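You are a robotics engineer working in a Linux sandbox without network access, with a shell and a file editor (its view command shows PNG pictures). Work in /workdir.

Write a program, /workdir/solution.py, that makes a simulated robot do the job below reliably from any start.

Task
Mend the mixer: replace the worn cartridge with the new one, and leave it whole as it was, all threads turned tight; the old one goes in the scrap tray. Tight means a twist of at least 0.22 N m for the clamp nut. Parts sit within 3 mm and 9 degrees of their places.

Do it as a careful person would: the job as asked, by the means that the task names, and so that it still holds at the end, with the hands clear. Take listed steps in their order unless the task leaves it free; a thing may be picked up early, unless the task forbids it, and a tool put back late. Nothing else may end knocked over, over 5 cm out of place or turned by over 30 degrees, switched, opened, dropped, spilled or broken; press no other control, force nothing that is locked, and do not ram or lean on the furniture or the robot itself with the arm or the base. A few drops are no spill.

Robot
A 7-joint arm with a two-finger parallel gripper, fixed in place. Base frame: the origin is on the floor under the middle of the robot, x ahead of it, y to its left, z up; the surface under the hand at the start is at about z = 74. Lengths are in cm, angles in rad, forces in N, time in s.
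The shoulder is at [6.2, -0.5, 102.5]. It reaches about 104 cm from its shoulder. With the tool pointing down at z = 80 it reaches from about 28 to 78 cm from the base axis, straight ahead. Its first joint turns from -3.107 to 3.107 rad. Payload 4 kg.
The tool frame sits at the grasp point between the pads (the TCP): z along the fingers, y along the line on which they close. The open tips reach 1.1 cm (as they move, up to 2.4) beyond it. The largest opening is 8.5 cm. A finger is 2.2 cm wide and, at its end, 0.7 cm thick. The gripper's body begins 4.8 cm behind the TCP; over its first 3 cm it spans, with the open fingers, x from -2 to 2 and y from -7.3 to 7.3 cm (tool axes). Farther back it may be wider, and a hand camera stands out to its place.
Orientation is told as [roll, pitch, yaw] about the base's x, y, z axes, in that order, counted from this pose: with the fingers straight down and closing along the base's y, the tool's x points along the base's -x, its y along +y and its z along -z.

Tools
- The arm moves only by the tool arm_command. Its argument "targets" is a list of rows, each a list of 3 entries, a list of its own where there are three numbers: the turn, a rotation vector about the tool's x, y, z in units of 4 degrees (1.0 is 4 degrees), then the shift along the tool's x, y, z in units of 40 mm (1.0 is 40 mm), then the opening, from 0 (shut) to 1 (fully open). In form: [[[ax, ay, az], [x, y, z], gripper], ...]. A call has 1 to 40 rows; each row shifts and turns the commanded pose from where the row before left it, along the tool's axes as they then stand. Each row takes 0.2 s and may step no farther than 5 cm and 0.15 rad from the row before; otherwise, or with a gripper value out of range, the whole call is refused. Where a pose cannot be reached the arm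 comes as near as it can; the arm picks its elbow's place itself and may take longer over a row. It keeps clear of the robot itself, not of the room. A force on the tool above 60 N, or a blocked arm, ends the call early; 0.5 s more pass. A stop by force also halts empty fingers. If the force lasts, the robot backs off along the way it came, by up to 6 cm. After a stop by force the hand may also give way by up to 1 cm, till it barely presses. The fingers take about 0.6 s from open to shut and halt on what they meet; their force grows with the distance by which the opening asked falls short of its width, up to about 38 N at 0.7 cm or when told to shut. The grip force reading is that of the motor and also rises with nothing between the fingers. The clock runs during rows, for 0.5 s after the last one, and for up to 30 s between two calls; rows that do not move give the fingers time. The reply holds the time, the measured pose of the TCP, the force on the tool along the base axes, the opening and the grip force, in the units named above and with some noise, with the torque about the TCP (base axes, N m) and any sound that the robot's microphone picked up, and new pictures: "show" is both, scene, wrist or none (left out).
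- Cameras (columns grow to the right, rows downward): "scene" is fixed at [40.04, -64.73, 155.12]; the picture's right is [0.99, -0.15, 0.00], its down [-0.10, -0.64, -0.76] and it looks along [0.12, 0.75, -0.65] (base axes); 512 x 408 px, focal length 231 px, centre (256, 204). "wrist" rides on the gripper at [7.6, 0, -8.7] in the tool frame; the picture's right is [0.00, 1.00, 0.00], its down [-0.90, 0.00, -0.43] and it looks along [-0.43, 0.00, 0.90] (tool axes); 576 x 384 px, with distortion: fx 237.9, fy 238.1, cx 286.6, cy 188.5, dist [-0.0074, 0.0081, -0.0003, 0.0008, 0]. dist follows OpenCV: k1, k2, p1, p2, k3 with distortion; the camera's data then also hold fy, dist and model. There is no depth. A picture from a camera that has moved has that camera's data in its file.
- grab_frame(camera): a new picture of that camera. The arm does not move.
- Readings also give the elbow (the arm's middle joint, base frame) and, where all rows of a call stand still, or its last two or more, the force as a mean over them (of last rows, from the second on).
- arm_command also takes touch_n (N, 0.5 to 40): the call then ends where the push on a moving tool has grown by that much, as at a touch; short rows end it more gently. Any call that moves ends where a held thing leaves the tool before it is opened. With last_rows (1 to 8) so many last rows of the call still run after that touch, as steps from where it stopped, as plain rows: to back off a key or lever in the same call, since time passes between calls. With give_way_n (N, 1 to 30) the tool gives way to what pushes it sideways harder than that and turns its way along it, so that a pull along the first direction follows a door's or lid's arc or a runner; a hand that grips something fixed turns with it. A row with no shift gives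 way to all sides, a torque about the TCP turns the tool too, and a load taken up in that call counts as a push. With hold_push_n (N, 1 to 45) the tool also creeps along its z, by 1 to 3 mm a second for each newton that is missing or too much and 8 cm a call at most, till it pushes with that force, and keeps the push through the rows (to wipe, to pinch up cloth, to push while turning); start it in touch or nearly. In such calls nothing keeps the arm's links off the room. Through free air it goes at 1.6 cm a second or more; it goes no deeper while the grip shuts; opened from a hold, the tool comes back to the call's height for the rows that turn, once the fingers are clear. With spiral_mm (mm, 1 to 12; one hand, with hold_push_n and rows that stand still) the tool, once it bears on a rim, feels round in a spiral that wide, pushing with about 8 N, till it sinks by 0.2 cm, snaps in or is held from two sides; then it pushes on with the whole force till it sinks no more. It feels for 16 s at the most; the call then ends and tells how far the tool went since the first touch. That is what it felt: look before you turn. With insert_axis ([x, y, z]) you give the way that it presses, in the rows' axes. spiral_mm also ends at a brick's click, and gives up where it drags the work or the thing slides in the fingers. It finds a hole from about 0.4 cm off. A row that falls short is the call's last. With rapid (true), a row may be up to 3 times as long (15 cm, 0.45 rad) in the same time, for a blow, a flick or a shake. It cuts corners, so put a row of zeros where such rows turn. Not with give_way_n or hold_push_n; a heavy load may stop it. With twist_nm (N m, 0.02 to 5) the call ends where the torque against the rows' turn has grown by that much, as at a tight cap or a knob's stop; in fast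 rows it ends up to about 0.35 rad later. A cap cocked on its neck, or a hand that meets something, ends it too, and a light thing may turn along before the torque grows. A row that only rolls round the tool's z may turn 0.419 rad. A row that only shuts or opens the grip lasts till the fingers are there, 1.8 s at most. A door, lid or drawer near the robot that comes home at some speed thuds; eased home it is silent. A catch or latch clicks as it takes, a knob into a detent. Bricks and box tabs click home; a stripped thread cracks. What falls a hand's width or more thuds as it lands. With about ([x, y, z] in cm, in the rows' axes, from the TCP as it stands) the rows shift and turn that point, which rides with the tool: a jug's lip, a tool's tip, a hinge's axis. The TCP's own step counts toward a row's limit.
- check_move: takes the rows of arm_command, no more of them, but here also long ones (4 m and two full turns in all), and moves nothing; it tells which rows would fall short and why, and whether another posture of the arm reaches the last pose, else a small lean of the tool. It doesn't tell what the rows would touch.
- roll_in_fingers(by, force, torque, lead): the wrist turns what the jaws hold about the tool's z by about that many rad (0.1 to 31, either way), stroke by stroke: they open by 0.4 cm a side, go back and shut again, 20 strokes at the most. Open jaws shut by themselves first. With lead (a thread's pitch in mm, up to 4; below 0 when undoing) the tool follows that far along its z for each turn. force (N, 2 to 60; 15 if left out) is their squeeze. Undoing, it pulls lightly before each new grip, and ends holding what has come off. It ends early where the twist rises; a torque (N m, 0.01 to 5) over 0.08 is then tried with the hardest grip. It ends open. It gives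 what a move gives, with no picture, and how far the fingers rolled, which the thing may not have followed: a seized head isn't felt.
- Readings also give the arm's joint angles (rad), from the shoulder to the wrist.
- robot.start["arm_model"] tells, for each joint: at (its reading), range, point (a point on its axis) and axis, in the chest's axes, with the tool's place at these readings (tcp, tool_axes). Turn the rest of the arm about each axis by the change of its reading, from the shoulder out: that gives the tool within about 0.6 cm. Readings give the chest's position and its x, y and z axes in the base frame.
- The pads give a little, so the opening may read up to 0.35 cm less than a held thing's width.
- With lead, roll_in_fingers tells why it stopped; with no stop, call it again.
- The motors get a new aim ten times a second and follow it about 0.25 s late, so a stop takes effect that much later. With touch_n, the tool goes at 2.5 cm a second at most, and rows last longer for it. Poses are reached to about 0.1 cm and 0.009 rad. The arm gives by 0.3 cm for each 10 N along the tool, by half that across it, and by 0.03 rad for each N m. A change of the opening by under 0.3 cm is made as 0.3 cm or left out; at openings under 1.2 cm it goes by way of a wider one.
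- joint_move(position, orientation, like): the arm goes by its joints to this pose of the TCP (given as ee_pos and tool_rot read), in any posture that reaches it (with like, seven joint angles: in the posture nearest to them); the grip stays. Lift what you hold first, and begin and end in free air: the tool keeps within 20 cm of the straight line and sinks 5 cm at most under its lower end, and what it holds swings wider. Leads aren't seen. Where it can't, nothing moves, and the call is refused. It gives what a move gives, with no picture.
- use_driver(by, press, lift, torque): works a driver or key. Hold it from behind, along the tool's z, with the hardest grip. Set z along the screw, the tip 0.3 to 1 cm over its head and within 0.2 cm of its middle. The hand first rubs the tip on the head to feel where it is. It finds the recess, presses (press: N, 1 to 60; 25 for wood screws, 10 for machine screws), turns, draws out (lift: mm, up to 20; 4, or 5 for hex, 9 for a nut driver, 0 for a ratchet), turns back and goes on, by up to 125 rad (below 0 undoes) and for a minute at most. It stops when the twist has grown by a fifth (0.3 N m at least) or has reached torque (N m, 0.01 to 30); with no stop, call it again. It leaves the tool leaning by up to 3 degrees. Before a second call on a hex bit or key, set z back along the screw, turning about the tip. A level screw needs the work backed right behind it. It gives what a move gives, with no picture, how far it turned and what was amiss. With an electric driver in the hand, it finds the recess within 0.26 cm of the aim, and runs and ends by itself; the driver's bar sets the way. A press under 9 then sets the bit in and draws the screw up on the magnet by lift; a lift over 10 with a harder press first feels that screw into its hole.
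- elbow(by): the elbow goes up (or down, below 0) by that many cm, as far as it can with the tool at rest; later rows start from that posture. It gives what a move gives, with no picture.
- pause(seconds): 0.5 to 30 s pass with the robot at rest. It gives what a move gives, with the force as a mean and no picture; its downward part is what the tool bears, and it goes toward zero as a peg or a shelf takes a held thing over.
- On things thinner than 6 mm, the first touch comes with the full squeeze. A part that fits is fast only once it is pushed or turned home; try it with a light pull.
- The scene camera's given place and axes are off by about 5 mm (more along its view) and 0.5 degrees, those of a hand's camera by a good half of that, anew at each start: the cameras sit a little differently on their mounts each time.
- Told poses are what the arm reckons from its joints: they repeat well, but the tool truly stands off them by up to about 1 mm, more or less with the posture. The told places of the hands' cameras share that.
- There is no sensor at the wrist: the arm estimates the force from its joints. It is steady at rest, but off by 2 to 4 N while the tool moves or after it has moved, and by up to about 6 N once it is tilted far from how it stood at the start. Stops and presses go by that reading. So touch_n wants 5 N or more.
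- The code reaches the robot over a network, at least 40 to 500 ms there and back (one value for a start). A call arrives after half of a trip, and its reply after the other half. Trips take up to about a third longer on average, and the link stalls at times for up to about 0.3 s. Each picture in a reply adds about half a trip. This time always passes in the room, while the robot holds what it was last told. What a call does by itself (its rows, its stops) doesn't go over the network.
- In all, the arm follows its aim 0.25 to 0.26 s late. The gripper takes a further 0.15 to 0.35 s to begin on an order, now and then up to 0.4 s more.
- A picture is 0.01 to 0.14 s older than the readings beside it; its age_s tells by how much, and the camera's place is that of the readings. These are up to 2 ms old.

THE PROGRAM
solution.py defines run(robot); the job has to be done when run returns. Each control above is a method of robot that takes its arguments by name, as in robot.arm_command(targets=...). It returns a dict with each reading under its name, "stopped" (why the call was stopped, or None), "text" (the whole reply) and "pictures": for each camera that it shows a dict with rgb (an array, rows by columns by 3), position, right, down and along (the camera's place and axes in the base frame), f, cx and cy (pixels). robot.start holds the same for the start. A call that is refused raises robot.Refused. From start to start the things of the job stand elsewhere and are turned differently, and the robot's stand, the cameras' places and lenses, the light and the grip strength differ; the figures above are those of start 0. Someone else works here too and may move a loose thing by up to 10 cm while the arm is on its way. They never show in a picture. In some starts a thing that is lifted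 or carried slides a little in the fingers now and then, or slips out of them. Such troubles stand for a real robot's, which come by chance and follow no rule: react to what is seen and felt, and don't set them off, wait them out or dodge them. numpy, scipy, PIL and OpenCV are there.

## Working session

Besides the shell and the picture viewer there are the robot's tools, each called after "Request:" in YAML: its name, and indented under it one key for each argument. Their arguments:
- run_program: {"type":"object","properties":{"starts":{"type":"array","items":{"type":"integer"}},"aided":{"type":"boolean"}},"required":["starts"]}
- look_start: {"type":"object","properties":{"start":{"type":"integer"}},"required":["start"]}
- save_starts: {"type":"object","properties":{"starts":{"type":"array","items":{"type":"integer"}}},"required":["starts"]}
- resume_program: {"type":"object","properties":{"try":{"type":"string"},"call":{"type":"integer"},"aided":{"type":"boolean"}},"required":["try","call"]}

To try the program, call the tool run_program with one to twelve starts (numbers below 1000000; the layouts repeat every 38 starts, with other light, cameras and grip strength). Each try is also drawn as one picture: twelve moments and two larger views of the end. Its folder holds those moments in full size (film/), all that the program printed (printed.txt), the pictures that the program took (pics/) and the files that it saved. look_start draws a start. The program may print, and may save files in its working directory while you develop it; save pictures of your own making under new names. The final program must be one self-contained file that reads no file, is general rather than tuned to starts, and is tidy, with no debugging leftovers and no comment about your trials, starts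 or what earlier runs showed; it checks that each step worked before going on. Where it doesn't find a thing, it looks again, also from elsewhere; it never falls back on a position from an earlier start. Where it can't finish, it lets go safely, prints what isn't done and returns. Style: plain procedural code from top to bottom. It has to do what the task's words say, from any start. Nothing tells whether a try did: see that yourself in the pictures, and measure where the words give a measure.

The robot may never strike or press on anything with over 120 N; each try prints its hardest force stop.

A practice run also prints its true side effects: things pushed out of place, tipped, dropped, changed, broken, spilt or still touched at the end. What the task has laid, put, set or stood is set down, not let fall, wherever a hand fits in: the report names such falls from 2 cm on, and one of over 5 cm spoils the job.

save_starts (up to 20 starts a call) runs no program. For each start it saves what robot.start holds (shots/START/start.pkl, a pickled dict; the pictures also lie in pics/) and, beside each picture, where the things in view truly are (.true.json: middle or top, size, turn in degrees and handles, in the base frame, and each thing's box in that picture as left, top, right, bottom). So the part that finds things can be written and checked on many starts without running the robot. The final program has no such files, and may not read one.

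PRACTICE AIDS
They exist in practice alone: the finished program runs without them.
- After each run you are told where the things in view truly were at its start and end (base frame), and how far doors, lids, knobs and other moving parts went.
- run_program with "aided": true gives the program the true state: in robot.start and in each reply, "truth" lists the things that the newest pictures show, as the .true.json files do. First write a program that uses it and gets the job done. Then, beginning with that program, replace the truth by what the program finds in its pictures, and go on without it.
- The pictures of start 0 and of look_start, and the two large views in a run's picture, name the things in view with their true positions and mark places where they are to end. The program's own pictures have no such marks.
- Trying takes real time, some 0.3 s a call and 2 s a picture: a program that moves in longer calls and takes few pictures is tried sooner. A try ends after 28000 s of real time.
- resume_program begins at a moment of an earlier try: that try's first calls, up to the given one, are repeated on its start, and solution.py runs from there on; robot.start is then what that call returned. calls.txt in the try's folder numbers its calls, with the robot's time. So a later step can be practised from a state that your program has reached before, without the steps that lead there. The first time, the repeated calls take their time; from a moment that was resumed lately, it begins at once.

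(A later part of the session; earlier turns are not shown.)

```bash
cd /workdir && ls && cat src/p1_model.py src/p2_vision.py
```

```text
build.py
dev
pics
runs
shots
solution.py
src
start0
"""Mend the mixer: strip it, scrap the worn cartridge, fit the new one and build it up again.

Lengths are in cm and angles in rad. A pose is a 4 x 4 matrix in the base frame. A part's own frame has
its origin in the middle of its foot, z up its axis and x toward the back of the mixer, away from the spout.
"""
from itertools import product
from types import SimpleNamespace

import cv2
import numpy as np
from numpy.linalg import inv, norm
from scipy.spatial.transform import Rotation

TABLE = 74.0                            # height of the table top
TRAVEL = 19.5                           # tool height over the table at which it and its load clear the mixer
SHOULDER = np.array([6.2, 0.0, 102.5])
UPPER_ARM, FOREARM, HAND = 42.1, 31.4, 31.0
UP = np.array([0.0, 0.0, 1.0])
NUT_PITCH_MM, NUT_TORQUE = 2, 0.35
MAP_HALF, MAP_CELL = 60, 0.5            # the map of the table round the mixer
ON_TABLE = (1e-4, 1e-4, 0.1, 0.5, 0.5, 1e-3)    # how far the turn and place of a thing on the table may be off

GREEN, SLATE, PALE, RED, BRASS, BLUE, HOLE, OTHER, UNSEEN = range(9)
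# log(red / green) and log(blue / green) of each colour, once the table's green is scaled to grey
HUES = [(GREEN, 0, 0), (SLATE, 0.07, 0.2), (PALE, 0.15, 0.04), (PALE, 0.28, -0.22),
        (RED, 0.7, 0.05), (BRASS, 0.36, -0.8), (BLUE, -0.15, 0.5)]

state = SimpleNamespace()               # the robot, its last reading and what is known of the scene


# ---------------------------------------------------------------- geometry

def rigid(turn=(0, 0, 0), shift=(0, 0, 0)):
    pose = np.eye(4)
    pose[:3, :3] = Rotation.from_rotvec(turn).as_matrix()
    pose[:3, 3] = shift
    return pose


def apply(pose, points):
    return np.asarray(points) @ pose[:3, :3].T + pose[:3, 3]


def shifted(pose, shift):
    return rigid(shift=shift) @ pose


def unit(vector):
    return np.asarray(vector) / norm(vector)


def level(angle):
    return np.array([np.cos(angle), np.sin(angle), 0])


def heading(pose):
    return np.arctan2(pose[1, 0], pose[0, 0])


def bearing(place):
    return np.arctan2(place[1] - SHOULDER[1], place[0] - SHOULDER[0])


def wrap(angle):
    return (angle + np.pi) % (2 * np.pi) - np.pi


def turns(count):
    return np.arange(count) * 2 * np.pi / count


def drum(*profile, y=0.0):
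    """Corners of a round body, from pairs of radius and height."""
    a = turns(48)
    return np.vstack([np.column_stack([r * np.cos(a), y + r * np.sin(a), z + 0 * a]) for r, z in profile])


def slab(*sections, y=0.0):
    """Corners of a body along x, from sections of x, half width, bottom and top."""
    return np.array([(x, y + side * half, z) for x, half, *heights in sections
                     for side in (-1, 1) for z in heights])


def raised(shape, height):
    return [(colour, corners + height * UP) for colour, corners in shape]


def corners_of(shape):
    return np.vstack([corners for _, corners in shape])


def resting(shape, up, place, headings):
    """Poses of a shape that lies at a place with its own direction `up` upward, one for each heading."""
    pose = rigid(Rotation.align_vectors([UP], [unit(up)])[0].as_rotvec())
    pose[2, 3] = -apply(pose, corners_of(shape))[:, 2].min()
    return [rigid(angle * UP, place) @ pose for angle in headings]


# ---------------------------------------------------------------- the things of the job
# A shape is a list of convex pieces, each with its colour.

def cartridge(colour):
    return [(colour, drum((1.75, 0), (1.75, 3.75))), (PALE, drum((1.15, 3.75), (1.15, 5.3))),
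            (PALE, slab((0.48, 0.48, 5.3, 7.75), (-0.48, 0.48, 5.3, 7.75))),
            (PALE, slab((1.7, 0.34, 3.2, 3.75), (2.05, 0.34, 3.2, 3.75)))]


LEVER = [(PALE, drum((1.95, 0), (1.95, 2.5), (1.7, 2.75))),
         (PALE, slab((-1.6, 1.35, 2.15, 2.65), (-7.1, 1.05, 2.95, 3.4), (-7.38, 0.75, 2.95, 3.4))),
         (HOLE, slab((0.52, 0.52, -0.01), (-0.52, 0.52, -0.01)))]
DOME = [(PALE, drum((2.74, 0), (2.74, 2.3), (2.6, 3.1), (1.8, 3.27))), (HOLE, drum((1.28, 3.28)))]
RING = [(RED, drum((1.7, 0), (1.7, 0.95))), (HOLE, drum((1.2, 0.96)))]
NUT = [(BRASS, drum((2.35, 0), (2.35, 1.65))), (HOLE, drum((1.2, 1.66)))]
TRAY_FLOOR = 0.4
TRAY = [(RED, slab((5.3, 6.3, 0, TRAY_FLOOR), (-5.3, 6.3, 0, TRAY_FLOOR)))]
TRAY += [(RED, slab((5.4 * side, 6.4, 0, 3), (5.1 * side, 6.4, 0, 3))) for side in (-1, 1)]
TRAY += [(RED, slab((5.4, 0.15, 0, 3), (-5.4, 0.15, 0, 3), y=y)) for y in (-6.25, 6.25)]
PLATE = [(SLATE, slab((5, 5.04, 0, 0.8), (-6.04, 5.04, 0, 0.8)))]
PLATE += [(SLATE, slab((1.14, 1.12, 0, 0.37), (-1.14, 1.12, 0, 0.37), y=y)) for y in (-6.1, 6.1)]
PLATE += [(PALE, drum((0.46, 0.6), y=y)) for y in (-6.24, 6.24)]
BODY = [(OTHER, drum((3.2, 0.8), (2.8, 9.5), (2.2, 10.7))), (OTHER, slab((-2, 2.2, 5, 9), (-13, 1.9, 6, 9.5)))]
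MIXER = PLATE + BODY + [(OTHER, corners) for _, corners in raised(DOME[:1], 9.5) + raised(LEVER[:2], 12.85)]
OPENED_MIXER = PLATE + BODY + [(BRASS, drum((2.32, 11.3))), (RED, drum((1.7, 11.3), (1.7, 12.3))),
                               (PALE, drum((1.2, 12.31))), raised(cartridge(PALE), 7.0)[2]]


def rest(up, across, centre, depth, width, then=None, spins=1):
    """A way in which a part lies, and how it is gripped then; all in the part's frame.

    The fingers close along `across` on `centre`, which is `depth` beyond the TCP and `width` wide. The grip
    fits `spins` ways round the part's axis. `then` is turned upward next, on the way to standing upright.
    """
    return SimpleNamespace(up=unit(up), across=unit(across), centre=np.array(centre, float), depth=depth,
                           width=width, then=then, spins=spins)


def round_rests(height, depth, width):
    middle = (0, 0, height)
    return [rest(UP, (0, 1, 0), middle, depth, width, spins=12),
            rest((1, 0, 0), (0, 1, 0), middle, depth, width, then=UP),
            rest(-UP, (0, 1, 0), middle, depth, width, then=(1, 0, 0), spins=12)]


CARTRIDGE_RESTS = [rest(UP, (0, 1, 0), (0, 0, 6.55), 1.3, 1.0, spins=4),
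                   rest((1, 0, 0), (0, 1, 0), (0, 0, 1.9), 1.4, 3.5, then=UP)]
LEVER_RESTS = [rest(UP, (0, 1, 0), (0, 0, 1.4), 1.4, 4.0),
               rest((0.45, 0, 0.89), (0, 1, 0), (0, 0, 1.7), 1.4, 4.0, then=UP),
               rest((-0.08, 0, -1), (1, 0, 0), (0, 0, 0.8), 1.85, 4.0, then=(0, 1, 0))]
LEVER_RESTS += [rest((0.13, side, 0), (0.14, 0, 1), (-4.2, 0, 2.8), 1.3, 0.5, then=(-0.12, 0.45 * side, 0.89))
                for side in (-1, 1)]


def part(shape, rests, seat=0.0, entry=0.0, top=0.0, straddle=0.0, push=8):
    """A loose thing. The first of its rests is the upright one.

    In the mixer its foot is at the height `seat`, and it starts to bear `entry` above that. It is pressed home
    with `push` N on its `top`, by the fingertips held `straddle` apart.
    """
    return SimpleNamespace(shape=shape, rests=rests, seat=seat, entry=entry, top=top, straddle=straddle, push=push)


PARTS = {
    'lever': part(LEVER, LEVER_RESTS, seat=12.85, top=2.75),
    'trim dome': part(DOME, round_rests(1.5, 1.1, 5.5), seat=9.5, entry=0.1, top=3.27, straddle=2.8, push=40),
    'limit ring': part(RING, round_rests(0.55, 2.0, 3.4)[:2], seat=11.3, top=0.95, straddle=2.7),
    'clamp nut': part(NUT, round_rests(0.85, 1.65, 4.75), seat=9.6, entry=0.6, top=1.65, straddle=3.0),
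    'worn cartridge': part(cartridge(PALE), CARTRIDGE_RESTS, seat=7.0),
    'new cartridge': part(cartridge(BLUE), CARTRIDGE_RESTS, seat=7.0, entry=2.7, top=7.75, push=30),
    'scrap tray': part(TRAY, [rest(UP, (0, 1, 0), (0, 0, 0), 0, 0)]),
}


# ---------------------------------------------------------------- pictures

def prepared(picture, fingers_from=228):
    """A picture with its camera's pose, a colour class for each pixel and tones for finding edges."""
    rgb = picture['rgb'].astype(np.float32)
    smooth = cv2.GaussianBlur(rgb, (0, 0), 0.7)
    red, green, blue = np.moveaxis(smooth, 2, 0)
    greenish = (green > 1.02 * red) & (green > 1.08 * blue) & (green > 50)
    table = np.median(smooth[greenish], axis=0) if greenish.any() else np.float32([100, 100, 100])
    light = np.log(smooth / table + 0.04)
    redness, blueness = light[..., 0] - light[..., 1], light[..., 2] - light[..., 1]
    nearest = np.argmin([1.7 * (redness - r) ** 2 + (blueness - b) ** 2 for _, r, b in HUES], axis=0)
    colours = np.uint8([hue[0] for hue in HUES])[nearest]
    colours[(colours == SLATE) & (light[..., 1] > 0)] = PALE
    colours[fingers_from:] = UNSEEN     # the fingers fill the lower part of the hand camera's view
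    pose = np.eye(4)
    pose[:3] = np.column_stack([picture[key] for key in ('right', 'down', 'along', 'position')])
    tones = rgb * (130 / table[1]) @ np.float32([[0.35, 1.5, 0], [0.45, -1.5, -1], [0.2, 0, 1]])
    return dict(picture, pose=pose, colours=colours, tones=tones)


def eye_of(view):
    return (view['pose'] @ state.mount)[:3, 3]


def project(view, points):
    """Pixels of points in the base frame."""
    seen = apply(inv(view['pose'] @ state.mount), points)
    x, y = np.moveaxis(seen[..., :2] / np.maximum(seen[..., 2:], 0.01), -1, 0)
    k1, k2, p1, p2, k3 = view.get('dist', np.zeros(5))
    r2 = np.minimum(x * x + y * y, 4)
    swell = 1 + r2 * (k1 + r2 * (k2 + r2 * k3))
    x, y = (x * swell + 2 * p1 * x * y + p2 * (r2 + 2 * x * x),
            y * swell + 2 * p2 * x * y + p1 * (r2 + 2 * y * y))
    return np.stack([view['f'] * x + view['cx'], view.get('fy', view['f']) * y + view['cy']], axis=-1)


def sample(image, pixels, outside=0, how=cv2.INTER_NEAREST):
    pixels = np.clip(pixels, -9, 9999).astype(np.float32)
    return cv2.remap(image, pixels, None, how, borderValue=outside)


def table_grid(centre, half, cell):
    steps = np.arange(-round(half / cell), round(half / cell) + 1) * cell
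    x, y = np.meshgrid(centre[0] + steps, centre[1] + steps)
    return np.dstack([x, y, TABLE + 0 * x])


def fill(image, pixels, value):
    """Fills the convex hull of some pixels and gives the hull's corners by their numbers."""
    hull = cv2.convexHull(pixels.astype(np.float32), returnPoints=False)[:, 0]
    cv2.fillConvexPoly(image, np.round(np.clip(pixels[hull], -9999, 9999) * 16).astype(np.int32), value, shift=4)
    return hull


def far_to_near(shape, pose, eye):
    """The pieces in the order of painting. A round hole shows from both ends of the part."""
    eye = apply(inv(pose), eye)
    end_on = abs(unit(eye)[2]) > 0.85
    return sorted(shape, key=lambda piece: 0 if end_on and piece[0] == HOLE and len(piece[1]) > 4
                  else -norm(piece[1].mean(axis=0) - eye))


def match(view, shape, poses, radius, cell=0.2):
    """Slides each pose over the table, up to `radius`, and gives (score, pose) where the colours agree best."""
    eye, corners = eye_of(view), corners_of(shape)

    def shadow(points):
        return (eye + (points - eye) * (eye[2] - TABLE) / (eye[2] - points[:, 2:]))[:, :2]

    shadows = shadow(np.vstack([apply(pose, corners) for pose in poses]))
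    centre = (shadows.min(axis=0) + shadows.max(axis=0)) / 2
    half, reach = round((abs(shadows - centre).max() + 1.5) / cell), round(radius / cell)
    plan = sample(view['colours'], project(view, table_grid(centre, (half + reach) * cell, cell)), UNSEEN)
    best = -1, poses[0]
    for pose in poses:
        pieces = far_to_near(shape, pose, eye)
        label = np.zeros((2 * half + 1, 2 * half + 1), np.uint8)
        for number, (_, points) in enumerate(pieces, 1):
            fill(label, (shadow(apply(pose, points)) - centre) / cell + half, number)
        gap = cv2.distanceTransform(np.uint8(label == 0), cv2.DIST_L2, 3) * cell
        areas = [(GREEN, (gap > 0.2) & (gap < 1.2))]
        areas += [(colour, label == number) for number, (colour, _) in enumerate(pieces, 1) if colour < HOLE]
        stamps = {}
        for colour, area in areas:
            stamps[colour] = stamps.get(colour, 0) + np.float32(area / np.sqrt(max(area.sum(), 1)))
        scores = np.prod([cv2.matchTemplate(np.float32(plan == colour), stamp, cv2.TM_CCORR) / max(stamp.sum(), 1e-6)
                          for colour, stamp in stamps.items()], axis=0)
        _, score, _, spot = cv2.minMaxLoc(cv2.GaussianBlur(scores, (0, 0), 0.7))
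        if score > best[0]:
            nearer = (eye[2] - apply(pose, corners)[:, 2].mean()) / (eye[2] - TABLE)
            best = score, shifted(pose, [*(np.subtract(spot, reach) * cell * nearer), 0])
    return best


def outline(view, shape, pose):
    """Points on the edges that a shape shows in a view (in its own frame), and their normals in the picture."""
    pieces = far_to_near(shape, pose, eye_of(view))
    label = np.zeros(view['colours'].shape, np.uint8)
    found = []
    for number, (_, corners) in enumerate(pieces, 1):
        pixels = project(view, apply(pose, corners))
        hull = fill(label, pixels, number)
        hull = np.append(hull, hull[0])
        length = np.append(0, np.cumsum(norm(np.diff(pixels[hull], axis=0), axis=1)))
        along = np.arange(0, min(length[-1], 1500), 1.5)
        points = np.column_stack([np.interp(along, length, values) for values in corners[hull].T])
        side = np.diff(pixels[hull], axis=0)[np.searchsorted(length, along, 'right') - 1]
        found.append((points, side[:, ::-1] * [1, -1] / norm(side, axis=1, keepdims=True), number + 0 * along))
    points, normals, own = (np.concatenate(values) for values in zip(*found))
    own, pixels = own.astype(int), project(view, apply(pose, points))
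    inside, outside = (sample(label, (pixels + step * normals)[None], 255)[0] for step in (-1.5, 1.5))
    colours = np.full(256, GREEN)
    colours[1:len(pieces) + 1] = [colour for colour, _ in pieces]
    shown = (inside == own) & (outside < own) & (colours[outside] != colours[own]) & (colours[own] != OTHER)
    return points[shown], normals[shown]


def edge_slopes(view, pixels, normals):
    """How sharply the picture changes across edge points."""
    ahead, behind = (sample(view['tones'], pixels + step * normals[:, None], 0, cv2.INTER_CUBIC) for step in (1, -1))
    return norm(ahead - behind, axis=2)


def nearest_edges(view, pixels, normals, reach, slide):
    """For points of an outline, the nearest edge in the picture and a weight for its clearness.

    With `slide`, the outline as a whole is first slid by up to so many pixels to where it fits best.
    """
    if slide:
        shifts = np.mgrid[-slide:slide + 1, -slide:slide + 1].reshape(2, -1).T
        fits = np.minimum(edge_slopes(view, pixels[:, None] + shifts, normals), 50).sum(axis=0)
        pixels = pixels + shifts[fits.argmax()]
    steps = np.arange(-reach - 0.25, reach + 0.3, 0.25)
    slopes = edge_slopes(view, pixels[:, None] + normals[:, None] * steps[:, None], normals)
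    before, here, after, steps = slopes[:, :-2], slopes[:, 1:-1], slopes[:, 2:], steps[1:-1]
    merit = np.where((here >= before) & (here > after), np.sqrt(here) * np.exp(-0.5 * (steps / reach) ** 2), 0)
    peak = np.arange(len(pixels)), merit.argmax(axis=1)
    bend = np.maximum(2 * here[peak] - before[peak] - after[peak], 1e-3)
    offsets = steps[peak[1]] + np.clip(0.125 * (after[peak] - before[peak]) / bend, -0.2, 0.2)
    return pixels + offsets[:, None] * normals, np.clip((here[peak] - 4) / 20, 0, 1) * (merit[peak] > 0)


def fit(views, shape, pose, spread, slide=0, calibrate=False):
    """Moves a shape till its outline lies on the edges in the views; gives the share that does, and the pose.

    `spread` is how far the pose may be off: turns about and shifts along the base's x, y and z.
    With `calibrate`, the camera's error on its mount is fitted too and kept.
    """
    spread, mount = np.append(spread, [0.004] * 3 + [0.3] * 3 if calibrate else []), state.mount

    def posed(guess):
        change = guess * spread
        if calibrate:
            state.mount = mount @ rigid(change[6:9], change[9:])
        return rigid(change[:3], pose[:3, 3] + change[3:6]) @ shifted(pose, -pose[:3, 3])

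    def misses(guess):
        moved = posed(guess)
        return np.concatenate([((project(view, apply(moved, points)) - edges) * normals).sum(axis=1)
                               for view, points, normals, edges, _ in found])

    guess = np.zeros(len(spread))
    for reach in (3.5, 2.5, 2, 1.5, 1.5):
        moved, found = posed(guess), []
        for view in views:
            points, normals = outline(view, shape, moved)
            if len(points):
                pixels = project(view, apply(moved, points))
                found.append((view, points, normals, *nearest_edges(view, pixels, normals, reach, slide)))
        if not found:
            return 0, pose
        miss, clearness = misses(guess), np.concatenate([entry[-1] for entry in found])
        slopes = np.column_stack([misses(guess + 1e-3 * step) - miss for step in np.eye(len(guess))]) / 1e-3
        step, weights, slide = 0 * guess, clearness / 4, 0
        for _ in range(8):
            step = -np.linalg.solve(slopes.T @ (slopes * weights[:, None]) + np.eye(len(guess)),
                                    slopes.T @ (weights * miss) + guess)
            weights = clearness / 4 / (1 + ((miss + slopes @ step) / (0.35 * reach)) ** 2) ** 2
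        guess = guess + step
    return np.mean(clearness * (abs(misses(guess)) < 1)), posed(guess)
```

```bash
cd /workdir && cat src/p3_arm.py src/p4_plan.py
```

```text
# ---------------------------------------------------------------- the arm

class Setback(Exception):
    """A step has not worked, and may be tried again."""


def hand_at(position, yaw, pitch=0.0, roll=0.0):
    tool = rigid(shift=position)
    tool[:3, :3] = Rotation.from_euler('xyz', [roll, pitch, yaw]).as_matrix() * [-1, 1, -1]
    return tool


def coordinates(tool, twist=0.0):
    """Position, yaw, pitch and roll of a tool pose, the yaw unwound to suit that twist of the last joint."""
    roll, pitch, yaw = Rotation.from_matrix(tool[:3, :3] * [-1, 1, -1]).as_euler('xyz')
    middle = bearing(tool[:3, 3]) + np.pi + twist
    return np.array([*tool[:3, 3], middle + wrap(yaw - middle), pitch, roll])


def measured():
    return hand_at(state.reading['ee_pos'], *state.reading['tool_rot'][::-1])


def turn_of(pose):
    return Rotation.from_matrix(pose[:3, :3]).as_rotvec()


def note(reply, aim=None):
    """Keeps a reply, and the estimate of the commanded pose, from which the next rows will count."""
    state.reading, state.aim = reply, aim
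    if aim is None or reply['stopped'] or norm(reply['ee_pos'] - aim[:3, 3]) > 0.2:
        state.aim = measured()
    else:
        error = inv(aim) @ measured()
        state.aim = aim @ rigid(0.35 * turn_of(error), 0.35 * error[:3, 3])
    log_reply(reply)  #DEV
    return reply['stopped']


def command(steps, aim, **options):
    """Sends steps of the tool, and gives the reason if they were stopped. Notices a load that slips out."""
    rows = [[list(np.degrees(turn_of(step)) / 4), list(step[:3, 3] / 4), state.opening / 8.5] for step in steps]
    stopped = note(state.robot.arm_command(targets=rows, **options), aim)
    load = state.load
    if load and ('left the tool' in (stopped or '') or state.reading['width'] < load.width / 3):
        note(state.robot.pause(seconds=3))
        if state.reading['width'] < 0.2:
            state.load = None
        raise Setback(f'the {load.name} has slipped')
    return stopped


def move(tool, step=3.0, **guard):
    """Goes straight to a pose; with a guard, tells whether that has stopped the tool on the way."""
    for _ in range(6):
        start, end = coordinates(state.aim, state.reading['joint angles'][6]), coordinates(tool)
        if abs(wrap(end[3] - start[3])) < 0.05:
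            end[3] = start[3] + wrap(end[3] - start[3])
        count = int(max(norm((end - start)[:3]) / step, norm((end - start)[3:]) / 0.14)) + 1
        poses = [hand_at(point[:3], *point[3:]) for point in np.linspace(start, end, count + 1)[:41]]
        stopped = command([inv(a) @ b for a, b in zip(poses, poses[1:])], poses[-1], **guard)
        if stopped and 'left the tool' not in stopped:
            if guard:
                return True
            raise Setback(f'the arm was stopped: {stopped}')
        if not stopped and count <= 40 and norm((state.aim - tool)[:3, 3]) < 0.5:
            return False
    raise Setback('the arm does not get to its aim')


def stay(rows, **options):
    return command([np.eye(4)] * rows, state.aim, **options)


def aloft(tool):
    return shifted(tool, max(0, TABLE + TRAVEL - tool[2, 3]) * UP)


def travel(tool, opening=None):
    """Rises to travel height, and goes over a pose at that height."""
    if state.aim[2, 3] < TABLE + TRAVEL - 0.3:
        move(aloft(state.aim), step=2)
    if opening is not None:
        state.opening = opening
    move(aloft(tool))


def height_over(tool):
    return state.reading['ee_pos'][2] - tool[2, 3]


def lower(tool, beyond=0.0):
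    """Feels its way down to a pose, or a little beyond it; gives how far above the pose it has stopped."""
    if height_over(tool) > 5:
        move(shifted(tool, 4 * UP), step=0.5, touch_n=10)
    move(shifted(tool, -beyond * UP), step=0.25, touch_n=6)
    return height_over(tool)


def fingertips(opening):
    """How far the fingertips reach beyond the TCP."""
    return np.interp(opening, [0, 4, 5.5, 8.5], [2.4, 2.3, 2.06, 1.1])


def clearing(width):
    """The opening with which the fingers pass over a thing."""
    return width + 2.4


def grasp(name, tool, pose, width, up):
    """Lowers the hand onto a part, shuts it and checks the width. `up` is the way the part is to be put down."""
    if lower(tool) > 0.5:
        raise Setback(f'the fingers meet something on the way down to the {name}')
    error = (inv(measured()) @ tool)[:3, 3] * [1, 0, 1]         # across the jaws, the part centres itself
    state.opening = 0
    stay(2)
    if abs(state.reading['width'] - width) > 0.35:
        let_go(width)
        raise Setback(f'the fingers have missed the {name}')
    state.load = SimpleNamespace(name=name, held=shifted(inv(tool) @ pose, error), width=width, up=up)
    state.poses.pop(name, None)
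    state.handled.add(name)


def let_go(width):
    state.load, state.opening = None, clearing(width)
    stay(2)


# ---------------------------------------------------------------- the map of the table, and plans

def things():
    """Name, shape and pose of all that stands on the table."""
    return [('mixer', MIXER, state.mixer)] + [(name, PARTS[name].shape, pose) for name, pose in state.poses.items()]


def cells(points):
    return (points[..., :2] - state.mixer[:2, 3] + MAP_HALF) / MAP_CELL


def read_map(grid, points):
    columns, rows = np.clip(np.round(cells(points)).astype(int), 0, len(grid) - 1).T
    return grid[rows, columns]


def distances(mask):
    """How far each cell of a mask is from its edge, in cells."""
    return cv2.distanceTransform(np.uint8(mask), cv2.DIST_L2, 5)


def height_map(without=None):
    """How high things stand on each cell. What has never shown as bare table is taken to rise steeply."""
    solids = [(name, apply(pose, corners)) for name, shape, pose in things() for _, corners in shape]
    known = np.uint8(state.bare)
    for _, points in solids:
        fill(known, cells(points), 1)
    heights = np.clip(2 * (distances(known == 0) * MAP_CELL - 0.7), 0, 27)
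    for name, points in sorted(solids, key=lambda solid: solid[1][:, 2].max()):
        if name != without:
            fill(heights, cells(points), float(points[:, 2].max() - TABLE))
    return cv2.dilate(heights, np.ones((3, 3)))


def tray_margin(place):
    """How far inside the tray's walls a place is."""
    if 'scrap tray' not in state.poses:
        return -np.inf
    return min([5.1, 6.1] - abs(apply(inv(state.poses['scrap tray']), place)[:2]))


def grounded(place):
    return np.array([place[0], place[1], TABLE + TRAY_FLOOR * (tray_margin(place) > 0)])


def hand_points(width):
    """Points on the hand, in the tool's frame, as it closes on or opens from that width."""
    half = clearing(width) / 2
    sections = [(fingertips(width), 1.1, width / 2, half + 0.7), (-1.3, 1.1, half, half + 1.5),
                (-3, 1.4, half, half + 3), (-4.8, 2, 0, 5.6 + 0.4 * half), (-7.8, 2, 0, 7.3)]
    fingers = [(x, side * y, z) for z, wide, inner, outer in sections for side in (-1, 1)
               for x in (-wide, 0, wide) for y in np.linspace(inner, outer, 4)]
    camera = list(product((5, 7.6, 10.3), (-2.5, 0, 2.5), (-7.6, -11)))
    wrist = drum((4, -7.8), (4.6, -12), (4.6, -17), (4.8, -22), (4.8, -28))[::3]
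    return np.vstack([fingers, camera, wrist])


def clearance(tool, hand, heights):
    points = apply(tool, hand)
    return min(points[:, 2] - TABLE - read_map(heights, points))


def strain(tool):
    """How awkward a pose of the tool is for the arm, with the way up to travel height; infinite if too much."""
    wrist = tool[:3, 3] - HAND * tool[:3, 2] - SHOULDER
    span, out = norm(wrist), norm(wrist[:2])
    if out < 24 or max(span, norm(wrist + max(0, TABLE + TRAVEL - tool[2, 3]) * UP)) > UPPER_ARM + FOREARM - 0.5:
        return np.inf
    slope = np.arctan2(wrist[2], out) - np.arccos((span ** 2 + FOREARM ** 2 - UPPER_ARM ** 2) / (2 * span * FOREARM))
    x, y, z = np.append(np.cos(slope) * wrist[:2] / out, np.sin(slope)) @ tool[:3, :3]
    twist, bend, tilt = np.arctan2(y, x), np.arccos(z), np.arccos(min(-tool[2, 2], 1))
    return twist ** 2 / 4 + tilt ** 2 if abs(twist) < 2.5 and 0.3 < bend < 1.9 else np.inf


def grips(way, pose, tilts):
    """The poses of the tool that grip a part, each with the part's pose as that grip sees it."""
    for spin, flip, tilt in product(turns(way.spins), (0, np.pi), tilts):
        spun = pose @ rigid(spin * UP)
        across = spun[:3, :3] @ way.across
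        tool = hand_at(apply(pose, way.centre), np.arctan2(-across[0], across[1]) + flip, tilt)
        tool = tool @ rigid(shift=-way.depth * UP)
        lowest = apply(tool, hand_points(way.width)[:24])[:, 2].min() - grounded(pose[:3, 3])[2]
        yield shifted(tool, max(0, 0.2 - lowest) * UP), pose if way.then is None else spun


def on_table(name, up):
    """Poses in which a part can be put down with room round it, each with a cost."""
    shape, room = PARTS[name].shape, distances(height_map(name) == 0) * MAP_CELL
    spots = table_grid(state.mixer[:3, 3], 42, 3).reshape(-1, 3)
    costs = norm(spots - state.mixer[:3, 3], axis=1) / 20 - np.minimum(read_map(room, spots), 8) / 3 \
        + np.maximum(abs(norm((spots - SHOULDER)[:, :2], axis=1) - 54) - 10, 0) / 5
    goals = []
    for spot in np.argsort(costs)[:40]:
        for turn, pose in enumerate(resting(shape, up, spots[spot], heading(state.mixer) + turns(12))):
            if read_map(room, apply(pose, corners_of(shape))).min() > 2.5:
                goals.append((costs[spot] - costs.min() + 0.4 * (turn > 0), pose))
    return goals


def in_tray(name, up):
    """Poses in which a part can be put into the scrap tray, each with a cost."""
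    shape, middle = PARTS[name].shape, state.poses['scrap tray'][:3, 3]
    return [(norm(spot - middle) / 2, pose) for spot in table_grid(middle, 3, 1.5).reshape(-1, 3)
            for pose in resting(shape, up, grounded(spot), heading(state.mixer) + turns(12))
            if min(map(tray_margin, apply(pose, corners_of(shape)[::6]))) > 1]


def best_goal(goals, held, hand, heights):
    """(cost, pose) of the goal that is easiest to get to with a part held like this; the cost may be infinite."""
    tools = [pose @ inv(held) for _, pose in goals]
    costs = [cost + strain(tool) for (cost, _), tool in zip(goals, tools)]
    for index in np.argsort(costs):
        if heights is None or clearance(tools[index], hand, heights) > 0.05:
            return costs[index], goals[index][1]
    return np.inf, None


def plan(name, sight, goals, tilts=np.radians([0, 12, -12, 24, -24, 35, -35, 45, -45, 55, -55]), mounting=False):
    """The easiest grip on a part that can take it to one of the goals: (tool, part's pose, goal), or None."""
    hand, heights = hand_points(sight.way.width), height_map(name)
    least, best = np.inf, None
    for tool, pose in sorted(grips(sight.way, sight.pose, tilts), key=lambda grip: strain(grip[0])):
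        if strain(tool) < least and clearance(tool, hand, heights) > 0.05:
            cost, goal = best_goal(goals, inv(tool) @ pose, hand, None if mounting else heights)
            if strain(tool) + cost < least:
                least, best = strain(tool) + cost, (tool, pose, goal)
    return best
```

```bash
cd /workdir && cat src/p5_look.py src/p6_job.py
```

```text
# ---------------------------------------------------------------- looking for things

def snap():
    view = prepared(state.robot.grab_frame(camera='wrist')['pictures']['wrist'])
    log_view(view)  #DEV
    return view


def map_colours(view):
    return sample(view['colours'], project(view, table_grid(state.mixer[:3, 3], MAP_HALF, MAP_CELL)), UNSEEN)


def note_bare(view):
    state.bare |= cv2.morphologyEx(np.uint8(map_colours(view) == GREEN), cv2.MORPH_OPEN, np.ones((3, 3))) > 0


def look(name):
    """A view in which all known things but this one, and all that is much larger than a part, count as table."""
    view = snap()
    note_bare(view)
    colours, known = view['colours'], things()
    if state.load:
        known.append((None, PARTS[state.load.name].shape, measured() @ state.load.held))
    for colour, points in [(colour, apply(pose, corners)) for other, shape, pose in known if other != name
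                           for colour, corners in shape]:
        if apply(inv(view['pose']), points)[:, 2].min() > 1:
            area = np.zeros_like(colours)
            fill(area, project(view, points), 1)
            area = cv2.dilate(area, np.ones((5, 5))) > 0
            colours[area & (colours == colour if colour in (SLATE, RED) else colours != UNSEEN)] = GREEN
    radius = 4.5 * view['f'] / (eye_of(view)[2] - TABLE)
    bulk = distances(distances(~np.isin(colours, (GREEN, RED))) < radius) < radius + 3
    colours[bulk & (colours != GREEN)] = UNSEEN
    return view


def look_from(name, place, height, yaw, pitch=0.0):
    """Looks from over a place, or from as near to it as reach and room allow."""
    tool, heights = hand_at([place[0], place[1], TABLE + height], yaw, pitch), height_map()
    while norm((tool[:3, 3] - SHOULDER)[:2]) > 40 and \
            (strain(tool) == np.inf or clearance(tool, hand_points(6), heights) < 0.5):
        tool = shifted(tool, -level(bearing(place)))
    travel(tool, 8.5)
    return look(name)


def identify(views, name, place):
    """How a part lies that is near a place in the views: its way, its pose and the merit of the fit."""
    part, sights = PARTS[name], []
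    for way in part.rests:
        headings = heading(state.mixer) + turns(1 if way.spins == 12 else 36)
        _, pose = match(views[0], part.shape, resting(part.shape, way.up, grounded(place), headings), 7, 0.2)
        _, pose = match(views[0], part.shape, resting(part.shape, way.up, grounded(pose[:3, 3]), headings), 1, 0.1)
        share, pose = fit(views, part.shape, pose, ON_TABLE)
        colour = max(0, *(match(view, part.shape, [pose], 0.1, 0.1)[0] for view in views))
        sights.append(SimpleNamespace(way=way, pose=pose, merit=share * np.sqrt(colour), views=views))
        log('   way', np.round(way.up, 1), round(share, 2), round(colour, 2), np.round(pose[:2, 3], 2))  #DEV
    return max(sights, key=lambda sight: sight.merit)


def inspect(name, place):
    """Looks at a place from straight above and from one side, and again if the part is off the middle."""
    for _ in range(3):
        out = bearing(place)
        side = 1.5 * np.sign(out - bearing(state.mixer[:3, 3]))
        views = [look_from(name, place - 7.6 * level(out), TRAVEL, out + np.pi),
                 look_from(name, place, TRAVEL, out + np.pi + side)]
        sight = identify(views, name, place)
        middle = apply(sight.pose, corners_of(PARTS[name].shape)).mean(axis=0)
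        if sight.merit < 0.1 or norm((middle - place)[:2]) < 3:
            break
        place = middle
    return sight


def likely_places(name):
    """Where a part was last, and then the patches of its colour that show in one wide view after another."""
    if name in state.poses:
        yield apply(state.poses.pop(name), corners_of(PARTS[name].shape)).mean(axis=0)
    grid = table_grid(state.mixer[:3, 3], MAP_HALF, MAP_CELL)
    for swing, out in ((0, 50), (-0.45, 50), (0.45, 50), (0, 62), (-0.9, 45), (0.9, 45)):
        toward = bearing(state.mixer[:3, 3]) + swing
        view = look_from(name, SHOULDER + out * level(toward), 34, toward + np.pi, 0.2)
        count, _, sizes, middles = cv2.connectedComponentsWithStats(
            np.uint8(map_colours(view) == PARTS[name].shape[0][0]))
        for patch in sorted(range(1, count), key=lambda patch: -sizes[patch, 4])[:3]:
            place = grid[round(middles[patch, 1]), round(middles[patch, 0])]
            if sizes[patch, 4] * MAP_CELL ** 2 > 3 and 30 < norm((place - SHOULDER)[:2]) < 90:
                yield place + (eye_of(view) - place) * 1.5 / (eye_of(view) - place)[2]


def find(name):
    """Looks for a part on the table; gives how it lies, or None."""
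    tried = []
    for place in likely_places(name):
        if all(norm((place - other)[:2]) > 3 for other in tried):
            tried.append(place)
            sight = inspect(name, place)
            log_sight(name, sight)  #DEV
            if sight.merit > 0.3:
                state.poses[name] = sight.pose
                return sight
    return None


def survey_mixer(shape, stations):
    """Fits the mixer's pose and the camera's place on its mount to views from several sides."""
    views = []
    for turn, height, back in stations:
        yaw = heading(state.mixer) + np.pi + turn
        tool = hand_at(state.mixer[:3, 3] + back * level(yaw) + height * UP, yaw)
        move(tool)
        views.append(snap())
    _, pose = fit(views, shape, state.mixer, ON_TABLE, slide=7, calibrate=True)
    share, state.mixer = fit(views, shape, pose, ON_TABLE, calibrate=True)
    log_mixer(share)  #DEV
    return share, views


def find_mixer(_):
    """Looks for the mixer's base plate from high up, first toward the red tray of the start's pictures."""
    starts = [prepared(state.robot.start['pictures'][camera], row) for camera, row in (('scene', 999), ('wrist', 228))]
    disc = drum((5.7, 0), (5.7, 1))
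    _, tray = max((match(view, [(RED, disc)], [rigid(shift=(40, 0, TABLE))], 110, 1) for view in starts),
                  key=lambda result: result[0])
    for swing in (0.2, -0.3, 0.7, -0.8, 1.2):
        toward = bearing(tray[:3, 3]) + swing
        tool = hand_at([*(SHOULDER + 48 * level(toward))[:2], TABLE + 35], toward + np.pi, 0.3)
        try:
            note(state.robot.joint_move(position=list(tool[:3, 3]), orientation=[0, 0.3, wrap(toward + np.pi)],
                                        like=[toward, 0.4, 0, 1.3, 0, 1.3, 0]))
        except state.robot.Refused:
            move(tool)
        views = [snap()]
        score, pose = match(views[0], [(SLATE, disc)], [rigid(shift=grounded(eye_of(views[0])))], 45, 0.5)
        log('plate', round(score, 2), np.round(pose[:2, 3], 1))  #DEV
        for height, least in ((30, 0.1), (22, 0.15)):
            toward, out = bearing(pose[:3, 3]), norm((pose[:3, 3] - SHOULDER)[:2])
            if score > least and 35 < out < 80:
                move(hand_at([*(SHOULDER + min(out - 7.6, 62) * level(toward))[:2], TABLE + height], toward + np.pi))
                views.append(snap())
                score, pose = match(views[-1], MIXER, resting(MIXER, UP, pose[:3, 3], turns(72)), 7, 0.25)
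                log('mixer', round(score, 2), np.round(pose[:2, 3], 1), round(heading(pose), 2))  #DEV
        if score < 0.25 or len(views) < 3:
            continue
        state.mixer = pose
        share, near = survey_mixer(MIXER, [(0, 20, 7.6), (1.6, 20, 7.6), (1.6, 19, 0), (0, 19, 0),
                                           (-1.6, 19, 0), (-1.6, 20, 7.6)])
        if share > 0.25:
            state.bare = np.zeros(map_colours(views[0]).shape, bool)
            for view in views + near:
                note_bare(view)
            return True
        state.mount = np.eye(4)
    raise Setback('the mixer is not in sight')


# ---------------------------------------------------------------- handling the parts

def seat_of(name):
    return shifted(state.mixer, PARTS[name].seat * UP)


def pick_up(name, sight, tool, pose, goal):
    """Grips a part on the table as planned, after one more look from close by."""
    shape, held = PARTS[name].shape, inv(tool) @ pose
    travel(tool, clearing(sight.way.width))
    move(shifted(tool, 7 * UP), step=0.5, touch_n=10)
    view = snap()
    share, _ = fit([view], shape, pose, ON_TABLE)
    log('   hover share', round(share, 2))  #DEV
    if share < 0.45 * sight.merit:
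        raise Setback(f'the {name} is no longer where it was')
    _, pose = fit(sight.views + [view], shape, pose, ON_TABLE)
    grasp(name, pose @ inv(held), pose, sight.way.width, goal[2, :3])
    log_load('picked')  #DEV


def put_down(goal):
    """Sets the load down in a pose, if a last look shows that the place is still as it was."""
    load = state.load
    shape, tool = PARTS[load.name].shape, goal @ inv(load.held)
    travel(tool)
    if tray_margin(goal[:3, 3]) > 0:
        before = state.poses['scrap tray']
        _, now = match(look('scrap tray'), TRAY, [before], 12)
        if norm((now - before)[:3, 3]) > 1.5:
            raise Setback('the scrap tray has been moved')
    else:
        footprint = np.zeros(state.bare.shape, np.uint8)
        fill(footprint, cells(apply(goal, corners_of(shape))), 1)
        near = distances(footprint == 0) * MAP_CELL < 2.5
        if np.sum(near & ~np.isin(map_colours(look('')), (GREEN, UNSEEN))) * MAP_CELL ** 2 > 4:
            state.bare[near] = False
            raise Setback(f'something lies where the {load.name} was to go')
    log_load('over goal')  #DEV
    high = lower(tool, beyond=0.8)
    log('   put down', load.name, round(high, 2))  #DEV
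    state.poses[load.name] = goal
    let_go(load.width)
    move(state.aim @ rigid(shift=-4 * UP), step=0.5)


def park(goals=None):
    """Puts the load on one of these goals, or else wherever the table has room."""
    load = state.load
    for choice in (goals or [], on_table(load.name, load.up)):
        cost, goal = best_goal(choice, load.held, hand_points(load.width), height_map())
        if cost < np.inf:
            return put_down(goal)
    raise Setback(f'there is no room for the {load.name}')


def turn_nut(direction, **options):
    """Rolls the nut until the roll tells why it has stopped; gives that, and how far the fingers rolled."""
    rolled = 0
    for _ in range(4):
        stopped = note(state.robot.roll_in_fingers(by=30 * direction, force=30, lead=NUT_PITCH_MM * direction, **options))
        rolled += state.reading['fingers rolled']
        if stopped:
            break
    return stopped or '', rolled


def take_off(name):
    """Takes a part off the mixer and lifts it clear."""
    way = PARTS[name].rests[0]
    tool = hand_at(apply(seat_of(name), way.centre) + way.depth * UP, heading(state.mixer) + np.pi)
    travel(tool, clearing(way.width))
    grasp(name, tool, seat_of(name), way.width, UP)
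    if name == 'clamp nut':
        load, state.load = state.load, None
        if 'still held' not in turn_nut(-1)[0]:
            let_go(way.width)
            raise Setback('the clamp nut has not come off its thread')
        state.load = load
    log_load('taken')  #DEV
    move(aloft(state.aim), step=0.25)


def press_home(name):
    """Presses on a part in the mixer with the fingertips, and checks the height at which it then sits."""
    part = PARTS[name]
    tool = hand_at(seat_of(name)[:3, 3] + (part.top + fingertips(part.straddle)) * UP, heading(state.mixer) + np.pi)
    travel(tool, part.straddle)
    stay(4)
    if lower(tool, beyond=0.6) < 0.8:
        stay(8, hold_push_n=part.push)
    high = height_over(tool)
    log('   pressed home', name, round(high, 2))  #DEV
    move(aloft(state.aim), step=1)
    if abs(high) > 0.22:
        raise Setback(f'the {name} does not sit in its place')


def mount(name):
    """Puts the part that is in the hand into its place in the mixer."""
    part, load = PARTS[name], state.load
    tool = seat_of(name) @ inv(load.held)
    travel(tool)
    log_load('over seat')  #DEV
    high = lower(tool, beyond=0.6)
    log('   entry', name, round(high, 2))  #DEV
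    log_load('touch')  #DEV
    if high > part.entry + 0.3:
        stay(10, hold_push_n=10, spiral_mm=4)
        log('   after spiral', round(height_over(tool), 2))  #DEV
    if height_over(tool) > part.entry + 0.3:
        raise Setback(f'the {name} does not go in')
    if name == 'new cartridge':
        stay(15, hold_push_n=35)
        log('   pushed', round(height_over(tool), 2))  #DEV
    state.mounted.add(name)
    if name == 'clamp nut':
        state.load = None
        stopped, rolled = turn_nut(1, torque=NUT_TORQUE)
        let_go(load.width)
        if 'torque asked for' not in stopped or rolled < 12:
            raise Setback('the clamp nut has not run down tight')
    let_go(load.width)
    move(aloft(state.aim), step=1)
    press_home(name)


# ---------------------------------------------------------------- the job
# Each step gives True when it is done, and may be called again after it has done a part of its work.

def lay_out(name):
    """Has a part lying on the table or in the tray, off the mixer if it is there; gives how it lies."""
    if name in state.mounted:
        state.mounted.remove(name)
        take_off(name)
        park(in_tray(name, UP) if name == 'worn cartridge' else None)
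    sight = find(name)
    if not sight:
        if name in state.handled:
            state.mounted.add(name)
        raise Setback(f'the {name} is not in sight')
    return sight


def shift_part(name, sight, choice):
    """Carries out a plan, or else takes the part as it lies to where there is more room."""
    choice = choice or plan(name, sight, on_table(name, sight.way.up))
    if not choice:
        raise Setback(f'the hand cannot get at the {name}')
    log_plan(name, *choice)  #DEV
    pick_up(name, sight, *choice)
    put_down(choice[2])


def scrap(name):
    lay_out('scrap tray')
    sight = lay_out(name)
    if tray_margin(apply(sight.pose, corners_of(PARTS[name].shape)).mean(axis=0)) > 1.5:
        return True
    shift_part(name, sight, plan(name, sight, in_tray(name, sight.way.up)))
    return False


def install(name):
    sight = lay_out(name)
    if sight.way.then is not None:
        shift_part(name, sight, plan(name, sight, on_table(name, sight.way.then)))
        return False
    choice = plan(name, sight, [(0, seat_of(name))], tilts=[0], mounting=True)
    if not choice:
        shift_part(name, sight, None)
        return False
    pick_up(name, sight, *choice)
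    mount(name)
    return True


def measure_opened_mixer(_):
    travel(hand_at(state.mixer[:3, 3], heading(state.mixer) + np.pi), 8.5)
    share, _ = survey_mixer(OPENED_MIXER, [(0, 18, 7.6), (0, 17, 0), (1.6, 17, 0), (1.6, 18, 7.6), (2.5, 17, 0),
                                           (0, 19, 0), (-1.6, 17, 0), (-1.6, 18, 7.6), (-2.5, 17, 0)])
    return share > 0.3


def persist(step, name):
    """Calls a step until it is done; whatever is still in the hand after a setback is put down first."""
    for _ in range(10):
        try:
            if state.load:
                park()
            if step(name):
                return True
        except (Setback, state.robot.Refused) as setback:
            print(f'Setback: {setback}.')
            log('SETBACK', setback)  #DEV
    return False


def withdraw():
    """Sets down what is still held, on whatever is under it, and takes the hand up and away."""
    if state.load:
        lower(shifted(state.aim, (TABLE - state.aim[2, 3]) * UP))
        let_go(state.load.width)
    toward = bearing(state.aim[:3, 3])
    travel(hand_at([*(SHOULDER + 42 * level(toward))[:2], TABLE + 32], toward + np.pi), 8.5)


def run(robot):
    state.robot, state.mount, state.opening, state.load, state.poses = robot, np.eye(4), 8.5, None, {}
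    state.mounted = {'lever', 'trim dome', 'limit ring', 'clamp nut', 'worn cartridge'}
    state.handled = set(state.mounted)
    note(robot.start)
    steps = [('find', find_mixer, 'mixer'), ('find', lay_out, 'scrap tray'), ('find', lay_out, 'new cartridge'),
             ('take off', lay_out, 'lever'), ('take off', lay_out, 'trim dome'),
             ('measure', measure_opened_mixer, 'mixer'),
             ('take off', lay_out, 'limit ring'), ('unscrew', lay_out, 'clamp nut'), ('scrap', scrap, 'worn cartridge'),
             ('fit', install, 'new cartridge'), ('tighten', install, 'clamp nut'), ('fit', install, 'limit ring'),
             ('fit', install, 'trim dome'), ('fit', install, 'lever')]
    while steps and persist(*steps[0][1:]):
        steps.pop(0)
    try:
        withdraw()
    except Setback as setback:
        print(f'The hand may not be clear: {setback}.')
    print('Not done: ' + ', '.join(f'{verb} the {name}' for verb, _, name in steps) + '.' if steps else 'The mixer is mended.')
```

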